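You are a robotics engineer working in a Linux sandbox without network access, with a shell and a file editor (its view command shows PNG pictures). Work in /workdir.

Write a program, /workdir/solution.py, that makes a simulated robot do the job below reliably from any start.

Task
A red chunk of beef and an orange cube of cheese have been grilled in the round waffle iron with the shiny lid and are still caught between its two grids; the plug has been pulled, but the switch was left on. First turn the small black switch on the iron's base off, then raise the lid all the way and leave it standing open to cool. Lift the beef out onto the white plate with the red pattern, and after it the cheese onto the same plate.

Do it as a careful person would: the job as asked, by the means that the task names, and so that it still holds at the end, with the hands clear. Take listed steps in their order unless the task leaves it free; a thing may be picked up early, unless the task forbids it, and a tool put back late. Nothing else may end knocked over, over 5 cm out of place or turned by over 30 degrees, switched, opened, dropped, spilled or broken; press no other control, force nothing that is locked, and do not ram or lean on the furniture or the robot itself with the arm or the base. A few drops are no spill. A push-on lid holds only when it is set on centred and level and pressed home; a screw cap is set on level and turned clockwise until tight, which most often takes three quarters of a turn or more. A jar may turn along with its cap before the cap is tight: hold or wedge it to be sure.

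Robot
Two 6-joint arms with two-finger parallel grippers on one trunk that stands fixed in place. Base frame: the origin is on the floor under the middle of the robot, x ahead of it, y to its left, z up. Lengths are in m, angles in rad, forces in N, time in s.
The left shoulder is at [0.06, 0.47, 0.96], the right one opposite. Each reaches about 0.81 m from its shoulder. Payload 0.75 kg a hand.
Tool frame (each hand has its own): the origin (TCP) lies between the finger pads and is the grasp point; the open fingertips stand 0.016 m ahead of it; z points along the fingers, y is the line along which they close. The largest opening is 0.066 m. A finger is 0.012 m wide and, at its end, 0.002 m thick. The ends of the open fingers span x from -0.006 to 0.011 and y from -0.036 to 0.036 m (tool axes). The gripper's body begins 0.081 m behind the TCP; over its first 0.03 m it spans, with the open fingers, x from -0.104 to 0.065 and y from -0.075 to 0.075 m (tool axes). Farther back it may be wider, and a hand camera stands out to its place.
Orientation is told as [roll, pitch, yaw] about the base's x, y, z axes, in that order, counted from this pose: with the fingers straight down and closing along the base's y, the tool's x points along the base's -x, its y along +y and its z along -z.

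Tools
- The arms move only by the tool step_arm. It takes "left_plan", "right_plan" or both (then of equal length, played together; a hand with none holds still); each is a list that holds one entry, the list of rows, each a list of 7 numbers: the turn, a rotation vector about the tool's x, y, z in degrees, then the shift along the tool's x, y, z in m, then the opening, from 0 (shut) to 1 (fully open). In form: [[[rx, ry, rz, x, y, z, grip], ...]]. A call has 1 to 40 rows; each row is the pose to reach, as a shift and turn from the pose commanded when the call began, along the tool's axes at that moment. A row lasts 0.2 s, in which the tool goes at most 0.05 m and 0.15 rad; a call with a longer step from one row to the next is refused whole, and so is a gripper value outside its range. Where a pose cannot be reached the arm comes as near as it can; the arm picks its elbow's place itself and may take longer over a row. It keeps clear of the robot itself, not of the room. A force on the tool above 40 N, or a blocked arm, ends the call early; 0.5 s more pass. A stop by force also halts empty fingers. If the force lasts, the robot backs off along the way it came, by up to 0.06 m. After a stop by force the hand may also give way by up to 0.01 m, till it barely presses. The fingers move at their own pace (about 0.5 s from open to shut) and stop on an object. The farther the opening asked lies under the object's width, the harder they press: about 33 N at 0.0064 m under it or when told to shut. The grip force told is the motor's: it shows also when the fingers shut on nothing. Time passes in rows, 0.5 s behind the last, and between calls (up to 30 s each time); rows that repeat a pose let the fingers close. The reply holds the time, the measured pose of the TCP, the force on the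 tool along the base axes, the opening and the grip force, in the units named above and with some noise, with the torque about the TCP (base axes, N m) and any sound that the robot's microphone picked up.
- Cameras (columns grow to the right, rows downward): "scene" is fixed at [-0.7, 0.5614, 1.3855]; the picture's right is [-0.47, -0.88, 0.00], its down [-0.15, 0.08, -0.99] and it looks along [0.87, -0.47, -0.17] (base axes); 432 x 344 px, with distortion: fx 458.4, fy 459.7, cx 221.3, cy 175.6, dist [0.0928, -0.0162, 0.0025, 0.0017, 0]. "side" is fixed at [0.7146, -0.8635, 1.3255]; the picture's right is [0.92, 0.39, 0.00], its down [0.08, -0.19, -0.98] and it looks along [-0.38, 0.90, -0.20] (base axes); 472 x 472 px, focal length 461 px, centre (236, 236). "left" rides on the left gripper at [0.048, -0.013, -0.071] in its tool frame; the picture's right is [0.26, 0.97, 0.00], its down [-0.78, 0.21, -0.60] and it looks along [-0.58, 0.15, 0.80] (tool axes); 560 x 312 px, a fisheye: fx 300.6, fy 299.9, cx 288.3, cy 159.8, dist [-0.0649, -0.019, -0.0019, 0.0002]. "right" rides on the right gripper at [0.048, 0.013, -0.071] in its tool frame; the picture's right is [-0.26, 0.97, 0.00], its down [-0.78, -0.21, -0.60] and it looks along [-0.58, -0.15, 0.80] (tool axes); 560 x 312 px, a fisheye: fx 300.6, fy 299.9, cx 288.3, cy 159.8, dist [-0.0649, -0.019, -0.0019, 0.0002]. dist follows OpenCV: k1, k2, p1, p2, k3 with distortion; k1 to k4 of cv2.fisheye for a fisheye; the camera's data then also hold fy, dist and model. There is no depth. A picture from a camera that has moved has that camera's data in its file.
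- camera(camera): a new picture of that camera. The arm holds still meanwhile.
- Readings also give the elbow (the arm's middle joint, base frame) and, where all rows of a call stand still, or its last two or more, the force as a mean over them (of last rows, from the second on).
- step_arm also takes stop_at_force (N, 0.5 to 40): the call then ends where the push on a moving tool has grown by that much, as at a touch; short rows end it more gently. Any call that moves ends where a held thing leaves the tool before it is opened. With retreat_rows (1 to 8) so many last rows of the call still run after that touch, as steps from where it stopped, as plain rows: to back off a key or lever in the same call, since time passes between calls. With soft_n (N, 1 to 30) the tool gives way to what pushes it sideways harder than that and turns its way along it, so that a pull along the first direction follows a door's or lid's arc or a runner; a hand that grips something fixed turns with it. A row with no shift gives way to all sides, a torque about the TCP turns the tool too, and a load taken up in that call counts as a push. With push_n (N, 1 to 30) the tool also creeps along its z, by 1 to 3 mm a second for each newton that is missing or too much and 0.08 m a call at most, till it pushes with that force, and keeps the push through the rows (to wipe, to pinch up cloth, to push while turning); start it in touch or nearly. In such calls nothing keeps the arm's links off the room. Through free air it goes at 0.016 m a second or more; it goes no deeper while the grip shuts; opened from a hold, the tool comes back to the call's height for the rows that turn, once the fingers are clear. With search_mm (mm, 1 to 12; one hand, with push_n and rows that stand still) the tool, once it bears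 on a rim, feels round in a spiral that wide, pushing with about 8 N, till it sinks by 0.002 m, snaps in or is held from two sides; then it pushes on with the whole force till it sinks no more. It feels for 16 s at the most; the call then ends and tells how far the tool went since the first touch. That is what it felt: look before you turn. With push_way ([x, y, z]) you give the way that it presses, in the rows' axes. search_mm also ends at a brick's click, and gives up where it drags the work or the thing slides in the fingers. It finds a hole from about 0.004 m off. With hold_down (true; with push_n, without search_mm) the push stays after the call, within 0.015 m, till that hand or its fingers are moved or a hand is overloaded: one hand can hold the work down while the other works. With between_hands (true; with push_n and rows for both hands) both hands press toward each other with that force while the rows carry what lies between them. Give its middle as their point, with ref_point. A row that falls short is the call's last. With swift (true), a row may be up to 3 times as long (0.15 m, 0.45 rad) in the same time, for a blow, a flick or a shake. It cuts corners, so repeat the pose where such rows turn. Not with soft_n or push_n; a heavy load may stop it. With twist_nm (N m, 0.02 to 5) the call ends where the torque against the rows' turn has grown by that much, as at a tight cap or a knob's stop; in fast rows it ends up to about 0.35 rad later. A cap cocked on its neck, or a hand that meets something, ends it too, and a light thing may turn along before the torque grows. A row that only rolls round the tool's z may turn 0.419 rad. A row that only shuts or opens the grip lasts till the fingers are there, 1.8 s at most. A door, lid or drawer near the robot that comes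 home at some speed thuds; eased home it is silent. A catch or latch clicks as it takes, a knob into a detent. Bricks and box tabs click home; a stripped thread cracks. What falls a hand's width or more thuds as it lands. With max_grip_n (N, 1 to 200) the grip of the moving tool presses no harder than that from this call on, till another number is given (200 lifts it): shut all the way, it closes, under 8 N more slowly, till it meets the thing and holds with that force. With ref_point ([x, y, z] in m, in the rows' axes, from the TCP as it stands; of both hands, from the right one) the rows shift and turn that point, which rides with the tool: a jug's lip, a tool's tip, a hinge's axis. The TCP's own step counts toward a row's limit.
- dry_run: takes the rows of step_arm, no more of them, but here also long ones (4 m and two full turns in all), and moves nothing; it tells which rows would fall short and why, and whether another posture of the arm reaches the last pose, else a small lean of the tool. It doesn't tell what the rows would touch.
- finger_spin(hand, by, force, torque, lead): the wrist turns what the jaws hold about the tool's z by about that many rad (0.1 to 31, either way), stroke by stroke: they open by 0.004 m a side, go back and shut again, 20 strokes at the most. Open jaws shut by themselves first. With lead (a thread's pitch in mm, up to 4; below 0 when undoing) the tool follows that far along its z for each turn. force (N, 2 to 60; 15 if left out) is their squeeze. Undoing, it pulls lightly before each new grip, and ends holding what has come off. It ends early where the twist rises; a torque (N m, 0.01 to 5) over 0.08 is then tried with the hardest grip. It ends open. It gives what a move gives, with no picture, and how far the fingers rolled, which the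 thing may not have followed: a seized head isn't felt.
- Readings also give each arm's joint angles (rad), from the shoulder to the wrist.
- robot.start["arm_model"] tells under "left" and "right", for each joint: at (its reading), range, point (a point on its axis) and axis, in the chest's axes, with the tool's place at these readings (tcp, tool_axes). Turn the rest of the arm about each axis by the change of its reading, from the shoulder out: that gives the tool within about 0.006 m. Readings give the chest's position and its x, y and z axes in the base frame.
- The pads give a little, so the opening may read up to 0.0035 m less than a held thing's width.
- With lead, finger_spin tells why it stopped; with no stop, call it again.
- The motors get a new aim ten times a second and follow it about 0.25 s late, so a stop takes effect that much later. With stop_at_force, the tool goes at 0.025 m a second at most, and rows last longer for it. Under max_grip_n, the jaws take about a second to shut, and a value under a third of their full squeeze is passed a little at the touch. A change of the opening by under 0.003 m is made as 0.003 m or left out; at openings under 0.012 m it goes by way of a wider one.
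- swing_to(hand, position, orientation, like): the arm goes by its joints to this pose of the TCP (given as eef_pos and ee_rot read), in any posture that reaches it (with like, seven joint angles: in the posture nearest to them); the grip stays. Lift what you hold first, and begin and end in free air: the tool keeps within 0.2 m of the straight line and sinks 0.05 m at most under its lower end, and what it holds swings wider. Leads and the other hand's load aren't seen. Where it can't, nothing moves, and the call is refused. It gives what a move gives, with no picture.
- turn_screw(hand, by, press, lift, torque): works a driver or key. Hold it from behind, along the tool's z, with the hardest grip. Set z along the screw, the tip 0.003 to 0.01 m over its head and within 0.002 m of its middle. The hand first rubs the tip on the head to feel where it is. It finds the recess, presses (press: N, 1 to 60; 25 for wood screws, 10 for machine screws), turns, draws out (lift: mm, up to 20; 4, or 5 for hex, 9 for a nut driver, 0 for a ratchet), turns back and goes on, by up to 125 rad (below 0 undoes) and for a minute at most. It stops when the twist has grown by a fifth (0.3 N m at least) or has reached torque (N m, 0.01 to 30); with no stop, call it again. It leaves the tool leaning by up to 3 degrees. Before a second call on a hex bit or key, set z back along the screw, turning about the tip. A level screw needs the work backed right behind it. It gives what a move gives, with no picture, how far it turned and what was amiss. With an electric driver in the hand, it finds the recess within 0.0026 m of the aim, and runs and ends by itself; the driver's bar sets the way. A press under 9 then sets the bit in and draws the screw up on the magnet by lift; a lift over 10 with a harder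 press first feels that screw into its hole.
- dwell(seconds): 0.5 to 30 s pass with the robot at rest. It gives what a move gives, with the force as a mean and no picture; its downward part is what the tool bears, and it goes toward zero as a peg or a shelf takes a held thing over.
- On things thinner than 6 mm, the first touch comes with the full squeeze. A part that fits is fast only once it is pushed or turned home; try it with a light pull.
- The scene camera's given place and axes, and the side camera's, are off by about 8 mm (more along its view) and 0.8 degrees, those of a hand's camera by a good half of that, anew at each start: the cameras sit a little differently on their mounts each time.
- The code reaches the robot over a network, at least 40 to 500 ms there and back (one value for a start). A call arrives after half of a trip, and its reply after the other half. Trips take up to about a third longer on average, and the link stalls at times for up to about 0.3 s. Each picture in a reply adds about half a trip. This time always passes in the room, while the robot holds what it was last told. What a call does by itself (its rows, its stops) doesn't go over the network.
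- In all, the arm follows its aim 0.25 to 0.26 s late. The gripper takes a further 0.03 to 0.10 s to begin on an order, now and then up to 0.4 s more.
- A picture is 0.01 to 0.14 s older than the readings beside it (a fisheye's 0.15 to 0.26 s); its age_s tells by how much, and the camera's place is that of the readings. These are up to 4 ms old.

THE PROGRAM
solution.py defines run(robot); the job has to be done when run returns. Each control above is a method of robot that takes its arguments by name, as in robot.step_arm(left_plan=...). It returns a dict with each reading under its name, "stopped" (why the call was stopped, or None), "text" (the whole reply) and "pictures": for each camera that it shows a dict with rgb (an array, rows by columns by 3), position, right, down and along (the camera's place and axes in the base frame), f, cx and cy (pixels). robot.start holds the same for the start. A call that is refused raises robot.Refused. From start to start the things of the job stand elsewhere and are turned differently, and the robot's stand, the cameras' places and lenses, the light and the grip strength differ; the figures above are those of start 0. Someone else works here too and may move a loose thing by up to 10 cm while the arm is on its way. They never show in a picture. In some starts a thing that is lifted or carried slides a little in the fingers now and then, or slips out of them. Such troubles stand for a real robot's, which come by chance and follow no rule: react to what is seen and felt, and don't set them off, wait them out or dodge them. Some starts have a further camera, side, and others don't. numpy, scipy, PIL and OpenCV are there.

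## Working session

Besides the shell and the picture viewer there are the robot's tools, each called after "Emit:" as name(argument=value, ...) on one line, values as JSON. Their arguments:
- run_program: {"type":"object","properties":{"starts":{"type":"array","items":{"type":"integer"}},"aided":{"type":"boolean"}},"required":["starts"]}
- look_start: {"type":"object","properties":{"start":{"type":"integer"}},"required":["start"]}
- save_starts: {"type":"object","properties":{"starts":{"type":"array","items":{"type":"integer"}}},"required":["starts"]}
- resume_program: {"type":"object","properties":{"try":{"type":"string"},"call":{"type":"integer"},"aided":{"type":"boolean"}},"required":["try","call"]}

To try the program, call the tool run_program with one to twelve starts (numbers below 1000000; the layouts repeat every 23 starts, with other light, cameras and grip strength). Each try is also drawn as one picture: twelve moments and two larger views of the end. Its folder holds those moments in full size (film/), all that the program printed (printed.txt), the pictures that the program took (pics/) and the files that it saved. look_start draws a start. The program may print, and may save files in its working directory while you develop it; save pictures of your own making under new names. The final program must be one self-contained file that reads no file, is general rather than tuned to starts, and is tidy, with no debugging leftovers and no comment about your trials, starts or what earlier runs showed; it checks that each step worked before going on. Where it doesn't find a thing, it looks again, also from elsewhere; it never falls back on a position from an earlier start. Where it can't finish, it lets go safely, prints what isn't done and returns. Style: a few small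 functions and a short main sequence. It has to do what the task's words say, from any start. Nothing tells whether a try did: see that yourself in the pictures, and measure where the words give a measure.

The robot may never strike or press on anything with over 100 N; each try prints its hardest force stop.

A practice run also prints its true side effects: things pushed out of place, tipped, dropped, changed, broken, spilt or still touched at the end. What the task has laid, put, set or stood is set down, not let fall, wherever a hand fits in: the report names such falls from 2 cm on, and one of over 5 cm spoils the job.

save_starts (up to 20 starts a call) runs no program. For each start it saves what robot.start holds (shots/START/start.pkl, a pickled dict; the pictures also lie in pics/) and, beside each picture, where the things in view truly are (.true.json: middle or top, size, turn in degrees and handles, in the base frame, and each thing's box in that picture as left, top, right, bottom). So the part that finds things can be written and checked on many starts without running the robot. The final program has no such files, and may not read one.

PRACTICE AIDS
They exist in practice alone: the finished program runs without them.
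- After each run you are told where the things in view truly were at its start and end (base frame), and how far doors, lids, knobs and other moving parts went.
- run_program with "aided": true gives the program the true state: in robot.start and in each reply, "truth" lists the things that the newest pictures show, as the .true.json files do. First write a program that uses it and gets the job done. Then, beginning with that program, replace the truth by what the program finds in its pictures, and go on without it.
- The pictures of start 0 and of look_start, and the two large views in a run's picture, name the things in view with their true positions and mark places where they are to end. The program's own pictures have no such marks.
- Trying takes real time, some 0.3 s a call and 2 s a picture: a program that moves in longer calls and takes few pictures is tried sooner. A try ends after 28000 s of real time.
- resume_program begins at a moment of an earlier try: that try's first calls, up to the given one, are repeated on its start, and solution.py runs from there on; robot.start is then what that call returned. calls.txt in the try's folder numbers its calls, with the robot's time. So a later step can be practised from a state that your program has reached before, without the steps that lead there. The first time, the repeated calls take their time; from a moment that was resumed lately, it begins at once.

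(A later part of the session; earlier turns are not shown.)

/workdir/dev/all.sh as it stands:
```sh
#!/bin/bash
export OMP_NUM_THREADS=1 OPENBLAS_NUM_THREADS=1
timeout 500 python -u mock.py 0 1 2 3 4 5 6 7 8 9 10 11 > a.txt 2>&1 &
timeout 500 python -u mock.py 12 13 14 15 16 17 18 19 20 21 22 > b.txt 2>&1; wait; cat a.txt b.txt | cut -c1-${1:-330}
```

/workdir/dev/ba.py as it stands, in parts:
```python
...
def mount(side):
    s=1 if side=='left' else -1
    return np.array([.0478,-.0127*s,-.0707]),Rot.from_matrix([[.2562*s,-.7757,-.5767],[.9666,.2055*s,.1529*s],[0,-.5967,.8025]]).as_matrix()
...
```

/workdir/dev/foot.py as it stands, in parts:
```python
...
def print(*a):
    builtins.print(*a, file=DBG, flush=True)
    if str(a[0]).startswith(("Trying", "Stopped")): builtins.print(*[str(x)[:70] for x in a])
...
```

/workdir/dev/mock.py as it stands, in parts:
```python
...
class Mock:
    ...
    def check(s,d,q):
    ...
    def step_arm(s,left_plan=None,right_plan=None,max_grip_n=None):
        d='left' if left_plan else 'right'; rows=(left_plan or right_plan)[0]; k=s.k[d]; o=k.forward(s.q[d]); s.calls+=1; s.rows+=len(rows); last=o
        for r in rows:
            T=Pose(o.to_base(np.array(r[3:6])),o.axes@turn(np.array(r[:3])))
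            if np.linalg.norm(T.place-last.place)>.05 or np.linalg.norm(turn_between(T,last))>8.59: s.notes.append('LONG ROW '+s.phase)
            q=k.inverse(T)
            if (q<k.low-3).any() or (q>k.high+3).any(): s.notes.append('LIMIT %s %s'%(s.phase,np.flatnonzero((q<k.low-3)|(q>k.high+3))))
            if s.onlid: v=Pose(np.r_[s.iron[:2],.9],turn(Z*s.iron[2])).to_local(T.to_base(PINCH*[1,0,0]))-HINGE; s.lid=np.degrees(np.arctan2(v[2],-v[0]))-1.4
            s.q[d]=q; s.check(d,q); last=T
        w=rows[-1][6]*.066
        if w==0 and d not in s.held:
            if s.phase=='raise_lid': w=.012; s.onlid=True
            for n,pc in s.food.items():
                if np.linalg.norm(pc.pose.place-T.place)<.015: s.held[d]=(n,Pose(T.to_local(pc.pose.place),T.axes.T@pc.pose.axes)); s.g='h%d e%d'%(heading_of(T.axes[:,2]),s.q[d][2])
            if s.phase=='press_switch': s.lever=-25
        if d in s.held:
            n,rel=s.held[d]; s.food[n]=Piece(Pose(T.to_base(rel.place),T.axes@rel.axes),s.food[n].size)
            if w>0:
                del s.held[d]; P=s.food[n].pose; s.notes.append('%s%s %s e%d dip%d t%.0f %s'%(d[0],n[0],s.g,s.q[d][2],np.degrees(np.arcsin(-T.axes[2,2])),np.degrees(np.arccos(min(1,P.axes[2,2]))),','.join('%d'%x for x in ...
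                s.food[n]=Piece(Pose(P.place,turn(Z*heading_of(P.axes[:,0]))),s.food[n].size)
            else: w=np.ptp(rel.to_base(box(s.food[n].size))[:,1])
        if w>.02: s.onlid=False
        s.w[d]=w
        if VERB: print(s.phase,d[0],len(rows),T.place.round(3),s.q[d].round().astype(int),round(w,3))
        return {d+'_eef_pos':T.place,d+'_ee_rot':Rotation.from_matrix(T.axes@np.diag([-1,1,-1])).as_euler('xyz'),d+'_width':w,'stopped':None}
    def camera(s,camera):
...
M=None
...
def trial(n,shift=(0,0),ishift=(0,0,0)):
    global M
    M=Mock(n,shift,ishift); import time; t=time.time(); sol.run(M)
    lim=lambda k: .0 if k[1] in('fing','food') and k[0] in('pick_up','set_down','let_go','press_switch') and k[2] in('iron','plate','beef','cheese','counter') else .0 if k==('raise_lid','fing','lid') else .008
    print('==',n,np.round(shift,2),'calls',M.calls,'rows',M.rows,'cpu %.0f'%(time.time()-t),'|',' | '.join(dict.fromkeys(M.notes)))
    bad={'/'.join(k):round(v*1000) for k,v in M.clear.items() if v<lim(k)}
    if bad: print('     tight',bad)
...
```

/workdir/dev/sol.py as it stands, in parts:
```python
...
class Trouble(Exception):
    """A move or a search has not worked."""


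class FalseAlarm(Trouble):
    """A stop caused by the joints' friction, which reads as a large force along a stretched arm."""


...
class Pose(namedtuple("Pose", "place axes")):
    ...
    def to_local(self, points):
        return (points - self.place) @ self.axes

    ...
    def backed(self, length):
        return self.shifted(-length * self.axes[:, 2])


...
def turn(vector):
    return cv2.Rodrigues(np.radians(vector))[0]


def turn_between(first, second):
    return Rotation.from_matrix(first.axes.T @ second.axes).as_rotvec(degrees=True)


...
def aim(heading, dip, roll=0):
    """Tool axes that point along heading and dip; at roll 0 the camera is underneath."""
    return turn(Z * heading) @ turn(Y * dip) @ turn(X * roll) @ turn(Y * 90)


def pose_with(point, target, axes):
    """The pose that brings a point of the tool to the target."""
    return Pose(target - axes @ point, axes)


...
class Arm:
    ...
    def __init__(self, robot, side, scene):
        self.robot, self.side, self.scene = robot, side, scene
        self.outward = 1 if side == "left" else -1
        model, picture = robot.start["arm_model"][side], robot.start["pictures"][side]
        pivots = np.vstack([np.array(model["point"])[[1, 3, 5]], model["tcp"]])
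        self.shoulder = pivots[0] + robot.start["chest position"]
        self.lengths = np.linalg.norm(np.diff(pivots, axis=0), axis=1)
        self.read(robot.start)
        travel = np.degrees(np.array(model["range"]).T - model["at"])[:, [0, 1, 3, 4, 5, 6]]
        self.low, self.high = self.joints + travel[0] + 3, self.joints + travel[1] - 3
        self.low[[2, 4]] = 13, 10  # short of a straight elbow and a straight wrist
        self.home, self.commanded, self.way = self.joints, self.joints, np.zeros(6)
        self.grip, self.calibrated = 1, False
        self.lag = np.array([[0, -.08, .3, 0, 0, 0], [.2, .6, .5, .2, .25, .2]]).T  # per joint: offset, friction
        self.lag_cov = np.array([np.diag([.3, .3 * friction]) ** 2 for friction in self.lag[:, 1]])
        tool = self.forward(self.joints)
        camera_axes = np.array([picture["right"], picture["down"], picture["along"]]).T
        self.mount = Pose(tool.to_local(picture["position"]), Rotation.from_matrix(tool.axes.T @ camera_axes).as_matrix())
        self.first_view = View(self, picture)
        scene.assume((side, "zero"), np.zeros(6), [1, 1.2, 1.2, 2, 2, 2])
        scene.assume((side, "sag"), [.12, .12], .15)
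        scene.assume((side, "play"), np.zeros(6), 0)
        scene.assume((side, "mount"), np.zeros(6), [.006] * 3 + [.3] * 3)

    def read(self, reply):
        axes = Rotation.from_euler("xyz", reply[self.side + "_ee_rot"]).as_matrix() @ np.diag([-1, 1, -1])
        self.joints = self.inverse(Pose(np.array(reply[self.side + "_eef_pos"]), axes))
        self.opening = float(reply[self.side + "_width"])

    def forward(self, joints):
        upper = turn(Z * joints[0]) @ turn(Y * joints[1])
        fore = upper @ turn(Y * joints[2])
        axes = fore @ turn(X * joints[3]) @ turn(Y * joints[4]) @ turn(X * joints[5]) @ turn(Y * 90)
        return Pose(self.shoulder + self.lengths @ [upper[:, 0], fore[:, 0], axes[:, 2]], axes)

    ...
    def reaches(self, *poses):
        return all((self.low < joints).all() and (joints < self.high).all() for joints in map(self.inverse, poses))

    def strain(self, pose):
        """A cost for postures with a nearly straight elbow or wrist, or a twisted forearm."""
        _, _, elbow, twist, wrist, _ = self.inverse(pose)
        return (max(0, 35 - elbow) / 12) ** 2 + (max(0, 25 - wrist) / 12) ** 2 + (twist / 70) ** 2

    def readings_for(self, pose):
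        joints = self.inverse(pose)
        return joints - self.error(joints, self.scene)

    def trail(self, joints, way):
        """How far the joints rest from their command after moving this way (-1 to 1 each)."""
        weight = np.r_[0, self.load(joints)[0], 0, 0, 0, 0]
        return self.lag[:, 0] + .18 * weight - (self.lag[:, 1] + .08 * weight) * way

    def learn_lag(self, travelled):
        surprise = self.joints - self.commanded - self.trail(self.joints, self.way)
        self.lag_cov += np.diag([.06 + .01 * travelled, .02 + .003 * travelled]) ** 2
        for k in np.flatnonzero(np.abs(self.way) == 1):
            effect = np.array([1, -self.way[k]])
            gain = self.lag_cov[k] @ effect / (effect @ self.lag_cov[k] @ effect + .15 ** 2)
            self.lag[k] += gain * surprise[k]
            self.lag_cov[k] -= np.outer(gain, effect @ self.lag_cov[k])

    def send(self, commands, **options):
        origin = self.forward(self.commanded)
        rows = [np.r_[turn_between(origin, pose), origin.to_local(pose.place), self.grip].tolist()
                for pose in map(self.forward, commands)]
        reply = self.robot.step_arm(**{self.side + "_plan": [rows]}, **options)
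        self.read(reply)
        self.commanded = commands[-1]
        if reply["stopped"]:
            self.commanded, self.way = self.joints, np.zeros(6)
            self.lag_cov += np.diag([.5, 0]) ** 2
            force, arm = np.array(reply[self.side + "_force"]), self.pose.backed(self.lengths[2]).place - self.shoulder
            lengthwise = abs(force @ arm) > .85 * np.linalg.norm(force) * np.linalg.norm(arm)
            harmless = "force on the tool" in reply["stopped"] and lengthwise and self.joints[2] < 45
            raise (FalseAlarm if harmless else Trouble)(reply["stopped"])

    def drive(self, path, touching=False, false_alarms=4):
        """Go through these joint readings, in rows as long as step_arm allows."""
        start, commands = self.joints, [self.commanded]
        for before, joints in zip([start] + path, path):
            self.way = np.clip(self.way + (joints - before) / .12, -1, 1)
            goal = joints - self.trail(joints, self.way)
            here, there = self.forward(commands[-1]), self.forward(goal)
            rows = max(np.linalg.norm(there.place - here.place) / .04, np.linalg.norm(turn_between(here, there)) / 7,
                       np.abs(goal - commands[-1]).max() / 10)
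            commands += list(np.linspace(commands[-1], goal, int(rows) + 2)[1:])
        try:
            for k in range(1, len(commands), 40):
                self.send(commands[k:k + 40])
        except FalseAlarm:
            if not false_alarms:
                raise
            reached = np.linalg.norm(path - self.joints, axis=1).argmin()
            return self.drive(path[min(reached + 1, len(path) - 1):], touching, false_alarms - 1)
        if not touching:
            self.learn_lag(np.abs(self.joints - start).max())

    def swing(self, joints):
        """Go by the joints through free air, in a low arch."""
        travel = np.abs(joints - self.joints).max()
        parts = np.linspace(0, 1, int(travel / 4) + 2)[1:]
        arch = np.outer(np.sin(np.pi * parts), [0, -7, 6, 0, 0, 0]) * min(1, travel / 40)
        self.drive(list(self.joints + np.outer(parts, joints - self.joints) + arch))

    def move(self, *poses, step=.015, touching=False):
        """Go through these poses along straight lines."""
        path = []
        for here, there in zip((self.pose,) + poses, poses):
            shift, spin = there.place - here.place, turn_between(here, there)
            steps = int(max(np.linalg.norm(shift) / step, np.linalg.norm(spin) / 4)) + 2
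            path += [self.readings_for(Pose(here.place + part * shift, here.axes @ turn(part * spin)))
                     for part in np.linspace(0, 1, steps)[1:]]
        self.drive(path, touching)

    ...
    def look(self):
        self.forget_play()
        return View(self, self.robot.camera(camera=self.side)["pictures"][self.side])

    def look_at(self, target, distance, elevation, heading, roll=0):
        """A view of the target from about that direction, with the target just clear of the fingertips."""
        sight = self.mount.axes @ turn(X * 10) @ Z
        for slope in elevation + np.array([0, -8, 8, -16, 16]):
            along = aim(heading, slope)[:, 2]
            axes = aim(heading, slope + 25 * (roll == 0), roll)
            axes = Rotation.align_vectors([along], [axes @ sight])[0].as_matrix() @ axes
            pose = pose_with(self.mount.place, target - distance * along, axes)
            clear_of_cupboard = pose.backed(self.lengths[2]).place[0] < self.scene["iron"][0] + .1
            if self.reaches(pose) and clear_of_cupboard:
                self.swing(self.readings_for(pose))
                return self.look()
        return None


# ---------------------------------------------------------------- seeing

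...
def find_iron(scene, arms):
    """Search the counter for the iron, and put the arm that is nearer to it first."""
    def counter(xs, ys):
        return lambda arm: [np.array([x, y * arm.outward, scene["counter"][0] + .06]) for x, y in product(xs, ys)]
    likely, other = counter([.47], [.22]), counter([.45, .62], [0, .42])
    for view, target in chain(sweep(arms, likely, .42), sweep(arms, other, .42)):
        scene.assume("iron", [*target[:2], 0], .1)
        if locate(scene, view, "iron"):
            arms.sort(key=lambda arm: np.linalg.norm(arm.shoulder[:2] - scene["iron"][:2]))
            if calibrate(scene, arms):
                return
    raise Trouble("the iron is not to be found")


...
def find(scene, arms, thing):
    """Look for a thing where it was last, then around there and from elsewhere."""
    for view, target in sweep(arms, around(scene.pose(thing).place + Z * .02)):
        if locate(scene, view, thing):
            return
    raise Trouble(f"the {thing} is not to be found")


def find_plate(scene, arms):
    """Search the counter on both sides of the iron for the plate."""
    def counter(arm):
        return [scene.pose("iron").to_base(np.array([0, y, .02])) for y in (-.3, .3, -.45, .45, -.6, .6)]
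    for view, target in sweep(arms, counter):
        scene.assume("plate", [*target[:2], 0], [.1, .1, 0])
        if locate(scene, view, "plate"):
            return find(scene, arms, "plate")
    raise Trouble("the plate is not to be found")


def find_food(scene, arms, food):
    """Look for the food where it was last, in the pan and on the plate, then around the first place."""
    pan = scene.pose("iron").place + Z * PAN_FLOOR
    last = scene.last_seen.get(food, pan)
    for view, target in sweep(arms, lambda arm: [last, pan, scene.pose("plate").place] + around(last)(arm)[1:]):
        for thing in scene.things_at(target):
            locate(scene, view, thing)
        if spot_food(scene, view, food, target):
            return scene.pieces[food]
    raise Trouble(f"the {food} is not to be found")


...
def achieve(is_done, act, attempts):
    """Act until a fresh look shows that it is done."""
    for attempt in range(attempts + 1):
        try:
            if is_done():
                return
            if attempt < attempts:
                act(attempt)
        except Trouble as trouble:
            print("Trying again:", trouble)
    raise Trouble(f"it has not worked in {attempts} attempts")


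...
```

```bash
cd /workdir/dev; python - <<'E'
s=open('sol.py').read()
def rep(a,b,n=1):
    global s
    assert s.count(a)==n,(a,s.count(a))
    s=s.replace(a,b)
def between(a,b,new):
    global s
    i=s.index(a); j=s.index(b,i) if b else len(s); s=s[:i]+new+s[j:]
rep('''        self.low[[2, 4]] = 13, 10  # short of a straight elbow and a straight wrist
''','''        self.low[2:5], self.high[3] = (13, -140, 15), 140  # no straight elbow, no straight or flipped wrist
''')
between('    def send(','    def drive(','''    def send(self, commands, **options):
        origin = self.forward(self.commanded)
        rows = [np.r_[turn_between(origin, pose), origin.to_local(pose.place), self.grip].tolist()
                for pose in map(self.forward, commands)]
        reply = self.robot.step_arm(**{self.side + "_plan": [rows]}, **options)
        self.read(reply)
        self.commanded = commands[-1]
        stop = reply["stopped"] or ("a pose is out of reach" if "hand out of reach" in reply["text"] else None)
        if stop:
            self.commanded, self.way = self.joints, np.zeros(6)
            self.lag_cov += np.diag([.5, 0]) ** 2
            force, arm = np.array(reply[self.side + "_force"]), self.pose.backed(self.lengths[2]).place - self.shoulder
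            lengthwise = abs(force @ arm) > .85 * np.linalg.norm(force) * np.linalg.norm(arm)
            harmless = "force on the tool" in stop and lengthwise and self.joints[2] < 45
            raise (FalseAlarm if harmless else Trouble)(stop)

''')
rep('''        surprise = self.joints - self.commanded - self.trail(self.joints, self.way)
''','''        surprise = np.clip(self.joints - self.commanded - self.trail(self.joints, self.way), -3, 3)
''')
between('    def swing(','    def move(','''    def swing(self, joints):
        """Go by the joints through free air, in an arch that keeps the hand from sinking on the way."""
        travel = np.abs(joints - self.joints).max()
        parts = np.linspace(0, 1, int(travel / 4) + 2)[1:]
        arch = np.outer(np.sin(np.pi * parts), [0, -7, 6, 0, 0, 0]) * min(1, travel / 40)
        lowest = min(self.forward(end).place[2] for end in (self.joints, joints)) - .003
        for height in 1, 1.5, 2, 3, 4:
            path = list(self.joints + np.outer(parts, joints - self.joints) + height * arch)
            if all(self.forward(step).place[2] > lowest for step in path):
                break
        #D if height > 1: print("   arch", height)
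        self.drive(path)

''')
between('    def look_at(','# ---------------------------------------------------------------- seeing','''    def viewpoint(self, target, distance, elevation, heading, roll):
        """The pose in which the camera sees the target from this direction, just clear of the fingertips."""
        sight, along = self.mount.axes @ turn(X * 10) @ Z, aim(heading, elevation)[:, 2]
        axes = aim(heading, elevation + 25 * (roll == 0), roll)
        axes = Rotation.align_vectors([along], [axes @ sight])[0].as_matrix() @ axes
        return pose_with(self.mount.place, target - distance * along, axes)

    def look_at(self, target, distance, elevation, heading, roll=0):
        """A view of the target from about that direction, in an easy posture; None if there is none."""
        options = []
        for steeper, aside in product(range(-16, 17, 8), repeat=2):
            pose = self.viewpoint(target, distance, elevation + steeper, heading + aside, roll)
            clear_of_cupboard = pose.backed(self.lengths[2]).place[0] < self.scene["iron"][0] + .1
            if self.reaches(pose) and clear_of_cupboard:
                options.append((abs(steeper) / 8 + abs(aside) / 6 + 2 * self.strain(pose), pose))
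        if not options:
            return None
        self.swing(self.readings_for(min(options, key=lambda option: option[0])[1]))
        return self.look()


''')
rep('''    for attempt in range(attempts + 1):
        try:
            if is_done():
                return
            if attempt < attempts:
                act(attempt)
        except Trouble as trouble:
''','''    for attempt in range(attempts + 1):
        try:
            if is_done():
                return
            if attempt < attempts:
                act(attempt)
        except NotFound:
            raise
        except Trouble as trouble:
''')
rep('''class FalseAlarm(Trouble):''','''class NotFound(Trouble):
    """Both arms have looked for a thing from all around, in vain."""


class FalseAlarm(Trouble):''')
rep('''    """A move or a search has not worked."""''','''    """A move or a look has not worked."""''')
rep('raise Trouble("the iron is not to be found")','raise NotFound("the iron is not to be found")')
rep('raise Trouble(f"the {thing} is not to be found")','raise NotFound(f"the {thing} is not to be found")')
rep('raise Trouble("the plate is not to be found")','raise NotFound("the plate is not to be found")')
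rep('raise Trouble(f"the {food} is not to be found")','raise NotFound(f"the {food} is not to be found")')
open('sol.py','w').write(s)
m=open('mock.py').read()
m=m.replace("'stopped':None}","'stopped':None,'text':''}")
m=m.replace("s.q[d]=q; s.check(d,q); last=T","s.q[d]=q; s.check(d,q); last=T; s.ext=np.minimum(getattr(s,'ext',np.full(4,999.)),[q[2],-q[2],-abs(q[3]),q[4]])")
m=m.replace("'cpu %.0f'%(time.time()-t),","'ext',np.abs(M.ext).round().astype(int),")
open('mock.py','w').write(m)
E
./all.sh 230
```

```text
== 0 [0 0] calls 80 rows 464 ext [ 26 150 127  28] | lb h0 e65 e38 dip54 t0 14,-15,22 | lc h0 e73 e57 dip54 t0 -14,15,21
== 1 [0 0] calls 80 rows 456 ext [ 30 133 127  30] | lb h-90 e51 e29 dip41 t5 -20,-17,23 | lc h0 e73 e38 dip50 t5 -17,40,28
     tight {'set_down/body/iron': 0, 'set_down/body/plate': 5, 'let_go/body/iron': -1, 'let_go/body/plate': 5}
== 2 [0 0] calls 83 rows 475 ext [ 50 142 125  20] | rb h0 e91 e123 dip55 t0 20,-1,22 | rc h0 e79 e130 dip55 t0 -20,1,21
== 3 [0 0] calls 80 rows 470 ext [ 39 145 117  36] | lb h0 e89 e40 dip55 t0 10,-17,21 | lc h0 e101 e58 dip55 t0 -10,17,20
== 4 [0 0] calls 80 rows 519 ext [ 24 157 125  25] | lb h-90 e61 e23 dip35 t10 -18,-19,25 | lc h-90 e65 e31 dip35 t5 14,25,22
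     tight {'set_down/body/plate': 3, 'set_down/body/lid': 7, 'let_go/body/plate': 3}
== 5 [0 0] calls 80 rows 494 ext [ 30 157 125  31] | lb h-90 e61 e30 dip41 t5 13,-15,23 | lc h0 e86 e33 dip55 t0 -18,20,20
== 6 [0 0] calls 80 rows 468 ext [ 27 157 125  31] | lb h0 e78 e27 dip50 t5 12,-16,23 | lc h0 e86 e42 dip55 t0 -12,16,20
== 7 [0 0] calls 80 rows 458 ext [ 32 162 124  33] | lb h0 e81 e32 dip55 t0 11,-17,22 | lc h0 e91 e53 dip55 t0 -11,17,21
== 8 [0 0] calls 80 rows 479 ext [ 32 138 126  27] | lb h-90 e68 e32 dip36 t10 -23,-12,25 | lc h-90 e74 e32 dip41 t5 17,25,23
     tight {'set_down/body/plate': 3, 'let_go/body/plate': 3}
== 9 [0 0] calls 80 rows 478 ext [ 27 145 117  36] | lb h-90 e93 e27 dip41 t5 9,-18,23 | lc h0 e101 e30 dip55 t0 -12,25,20
== 10 [0 0] calls 80 rows 482 ext [ 26 136 127  31] | lb h-90 e57 e26 dip40 t5 -20,-17,23 | lc h-90 e62 e31 dip40 t5 16,23,22
     tight {'set_down/body/plate': 5, 'let_go/body/plate': 5}
== 11 [0 0] calls 80 rows 471 ext [ 36 145 117  36] | lb h0 e89 e36 dip55 t0 9,-18,22 | lc h0 e101 e56 dip55 t0 -9,18,21
== 12 [0 0] calls 111 rows 680 ext [ 18 138 126  18] | lb h-90 e62 e83 dip54 t0 -68,309,66 | rb h55 e18 e81 dip45 t5 17,11,23 | lc h-90 e77 e23 dip29 t10 -37,15,28
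     tight {'pick_up/fing/iron': -1}
== 13 [0 0] calls 83 rows 519 ext [ 50 162 123  22] | rb h0 e92 e86 dip55 t0 19,-8,21 | rc h0 e88 e97 dip55 t0 -19,8,20
== 14 [0 0] calls 114 rows 639 ext [ 27 124 128  22] | rb h89 e29 e87 dip50 t10 18,9,25 | lc h0 e64 e65 dip55 t0 -55,281,65 | rc h51 e35 e95 dip55 t0 -25,-12,20
== 15 [0 0] calls 80 rows 458 ext [ 33 156 127  31] | lb h-90 e57 e32 dip41 t5 12,-16,24 | lc h0 e80 e35 dip54 t0 -17,22,21
== 16 [0 0] calls 80 rows 465 ext [ 29 136 125  33] | lb h-90 e75 e29 dip41 t5 -24,-12,23 | lc h-90 e83 e34 dip41 t5 21,18,22
     tight {'set_down/body/plate': 5, 'let_go/body/plate': 5}
== 17 [0 0] calls 80 rows 455 ext [ 33 136 125  33] | lb h-90 e75 e32 dip45 t0 -21,-15,22 | lc h0 e84 e39 dip54 t0 -13,42,27
     tight {'set_down/body/iron': 0, 'let_go/body/iron': 0}
== 18 [0 0] calls 83 rows 462 ext [ 51 137 114  20] | rb h0 e90 e129 dip55 t0 20,5,22 | rc h90 e79 e136 dip54 t0 -20,-5,21
== 19 [0 0] calls 80 rows 472 ext [ 24 136 125  25] | lb h-90 e75 e24 dip36 t10 -30,0,28 | lc h-90 e86 e31 dip35 t5 14,31,25
== 20 [0 0] calls 80 rows 475 ext [ 29 145 117  36] | lb h0 e89 e35 dip49 t5 8,-19,23 | lc h0 e101 e48 dip54 t0 -8,19,21
== 21 [0 0] calls 80 rows 469 ext [ 30 138 126  32] | lb h-90 e68 e30 dip40 t5 -21,-16,23 | lc h-90 e74 e35 dip40 t5 18,22,22
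     tight {'set_down/body/plate': 4, 'let_go/body/plate': 4}
== 22 [0 0] calls 80 rows 473 ext [ 25 138 126  32] | lb h-90 e68 e24 dip40 t5 -22,-14,23 | lc h-89 e74 e30 dip40 t5 19,21,22
     tight {'set_down/body/plate': 5, 'let_go/body/plate': 5}
```

```bash
cd /workdir/dev; python - <<'E'
s=open('sol.py').read()
def between(a,b,new):
    global s
    i=s.index(a); j=s.index(b,i) if b else len(s); s=s[:i]+new+s[j:]
between('    def swing(','    def move(','''    def swing(self, joints):
        """Go by the joints through free air, in an arch that keeps the hand from sinking on the way."""
        travel = np.abs(joints - self.joints).max()
        parts = np.linspace(0, 1, int(travel / 4) + 2)[1:]
        line, arch = self.joints + np.outer(parts, joints - self.joints), np.sin(np.pi * parts) * min(1, travel / 40)
        lowest = min(self.forward(end).place[2] for end in (self.joints, joints)) - .01
        for lift in range(7, 32, 4):
            path = list(line + np.outer(arch, [0, -lift, 6, 0, 0, 0]))
            if all(self.forward(step).place[2] > lowest for step in path):
                break
        #D if lift > 7: print("   arch", lift)
        self.drive(path)

''')
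open('sol.py','w').write(s)
E
./all.sh 230 | cut -c1-75,200-230 | grep -v "tight {'set_down/body"; V=1 OMP_NUM_THREADS=1 python mock.py 13 | sed -n 10,32p
```

```text
== 0 [0 0] calls 80 rows 464 ext [ 26 133 127  28] | lb h0 e65 e38 dip54 t0
== 1 [0 0] calls 80 rows 456 ext [ 30 133 127  30] | lb h-90 e51 e29 dip41 
== 2 [0 0] calls 83 rows 475 ext [ 50 142 125  20] | rb h0 e91 e123 dip55 t
== 3 [0 0] calls 80 rows 470 ext [ 39 145 117  36] | lb h0 e89 e40 dip55 t0
== 4 [0 0] calls 80 rows 519 ext [ 24 140 125  25] | lb h-90 e61 e23 dip35 
== 5 [0 0] calls 80 rows 494 ext [ 30 140 125  31] | lb h-90 e61 e30 dip41 
== 6 [0 0] calls 80 rows 468 ext [ 27 140 125  31] | lb h0 e78 e27 dip50 t5
== 7 [0 0] calls 80 rows 458 ext [ 32 144 124  33] | lb h0 e81 e32 dip55 t0
== 8 [0 0] calls 80 rows 479 ext [ 32 138 126  27] | lb h-90 e68 e32 dip36 
== 9 [0 0] calls 80 rows 478 ext [ 27 145 117  36] | lb h-90 e93 e27 dip41 
== 10 [0 0] calls 80 rows 482 ext [ 26 136 127  31] | lb h-90 e57 e26 dip40
== 11 [0 0] calls 80 rows 471 ext [ 36 145 117  36] | lb h0 e89 e36 dip55 t
== 12 [0 0] calls 111 rows 680 ext [ 18 138 126  18] | lb h-90 e62 e83 dip5
     tight {'pick_up/fing/iron': -1}
== 13 [0 0] calls 83 rows 519 ext [ 50 145 123  22] | rb h0 e92 e86 dip55 t
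== 14 [0 0] calls 114 rows 639 ext [ 27 124 128  22] | rb h89 e29 e87 dip50
== 15 [0 0] calls 80 rows 458 ext [ 33 138 127  31] | lb h-90 e57 e32 dip41
== 16 [0 0] calls 80 rows 465 ext [ 29 136 125  33] | lb h-90 e75 e29 dip41
== 17 [0 0] calls 80 rows 455 ext [ 33 136 125  33] | lb h-90 e75 e32 dip45
== 18 [0 0] calls 83 rows 462 ext [ 51 137 114  20] | rb h0 e90 e129 dip55 
== 19 [0 0] calls 80 rows 472 ext [ 24 136 125  25] | lb h-90 e75 e24 dip36
== 20 [0 0] calls 80 rows 475 ext [ 29 145 117  36] | lb h0 e89 e35 dip49 t
== 21 [0 0] calls 80 rows 469 ext [ 30 138 126  32] | lb h-90 e68 e30 dip40
== 22 [0 0] calls 80 rows 473 ext [ 25 138 126  32] | lb h-90 e68 e24 dip40
    view iron 170
    view iron 140
    view iron 129
switch_is_off r 22 [ 0.375 -0.427  1.031] [  11 -114  131  -13   23  -94] 0.066
    view iron 137
    view iron 137
press_switch r 15 [ 0.361 -0.365  0.969] [ 44 -99 135 -75  44  19] 0.066
press_switch r 1 [ 0.361 -0.365  0.969] [ 44 -99 135 -75  44  19] 0.0
press_switch r 4 [ 0.418 -0.365  0.959] [ 34 -88 128 -83  36  22] 0.0
press_switch r 6 [ 0.418 -0.365  0.925] [ 34 -83 131 -95  36  36] 0.0
press_switch r 7 [ 0.361 -0.365  0.969] [ 44 -99 135 -75  44  19] 0.0
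press_switch r 1 [ 0.361 -0.365  0.969] [ 44 -99 135 -75  44  19] 0.066
switch_is_off r 29 [ 0.375 -0.427  1.031] [  11 -114  131  -13   23  -94] 0.066
    view iron 137
    view iron 137
raise_lid r 1 [ 0.375 -0.427  1.031] [  11 -114  131  -13   23  -94] 0.066
    view iron 137
raise_lid r 35 [ 0.349 -0.359  1.016] [  55  -99  145 -105   63   46] 0.066
raise_lid r 1 [ 0.349 -0.359  1.016] [  55  -99  145 -105   63   46] 0.046
raise_lid r 3 [ 0.389 -0.364  1.01 ] [  44  -93  141 -115   57   51] 0.046
raise_lid r 3 [ 0.418 -0.367  1.005] [  38  -88  138 -123   54   55] 0.046
raise_lid r 1 [ 0.418 -0.367  1.005] [  38  -88  138 -123   54   55] 0.012
raise_lid r 40 [ 0.653 -0.367  1.215] [  20  -66   72 -104   34   16] 0.012
```

```bash
cd /workdir; ls; ls dev; cat dev/mk.sh; wc -l dev/sol.py; ls runs
```

```text
dev
pics
runs
shots
solution.py
start0
a.txt
all.sh
b.txt
ba.py
ba1.py
c.txt
common.py
e1.py
e2.py
e3.py
e4.py
e5.py
faults.py
fing.py
foodfit.py
foot.py
kb.pkl
kb.py
kb.txt
kb_007_start0.png
kb_007_start13.png
kb_007_start2.png
kb_007_start3.png
lagfit.py
last.sh
lib0.py
m1.png
m2.png
m3.png
mk.sh
mock.py
ov1.py
pv.pkl
pv.py
pv_007_start0.png
pv_007_start13.png
pv_007_start2.png
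pv_007_start3.png
reach.py
replay.py
rp.py
seg.py
show.py
sol.py
sol_012.py
t1.py
t10.py
t11.py
t12.py
t13.py
t2.py
t3.py
t4.py
t5.py
t6.py
t7.py
t7_0.pkl
t7_1.pkl
t8.py
t9.py
v1.py
v2.py
v3.py
#!/bin/bash
cd /workdir/dev
if [ "$1" = final ]; then grep -v '^ *#D ' sol.py > ../solution.py; else (sed 's/#D //' sol.py; cat foot.py) > ../solution.py; fi
python -m py_compile ../solution.py && rm -rf ../__pycache__ && wc -l ../solution.py
1112 dev/sol.py
003_start1
004_start1
005_start1
006_start1
007_start0
007_start13
007_start2
007_start3
008_start1
009_start0
009_start1
009_start2
010_start2
011_start23
011_start25
011_start27
011_start35
011_start36
011_start37
011_start41
011_start42
012_start27
012_start41
012_start54
012_start56
012_start58
012_start60
012_start65
012_start68
013_start27
013_start70
013_start74
013_start75
013_start78
013_start81
013_start85
013_start86
014_start105
014_start112
014_start27
014_start92
014_start95
014_start99
```

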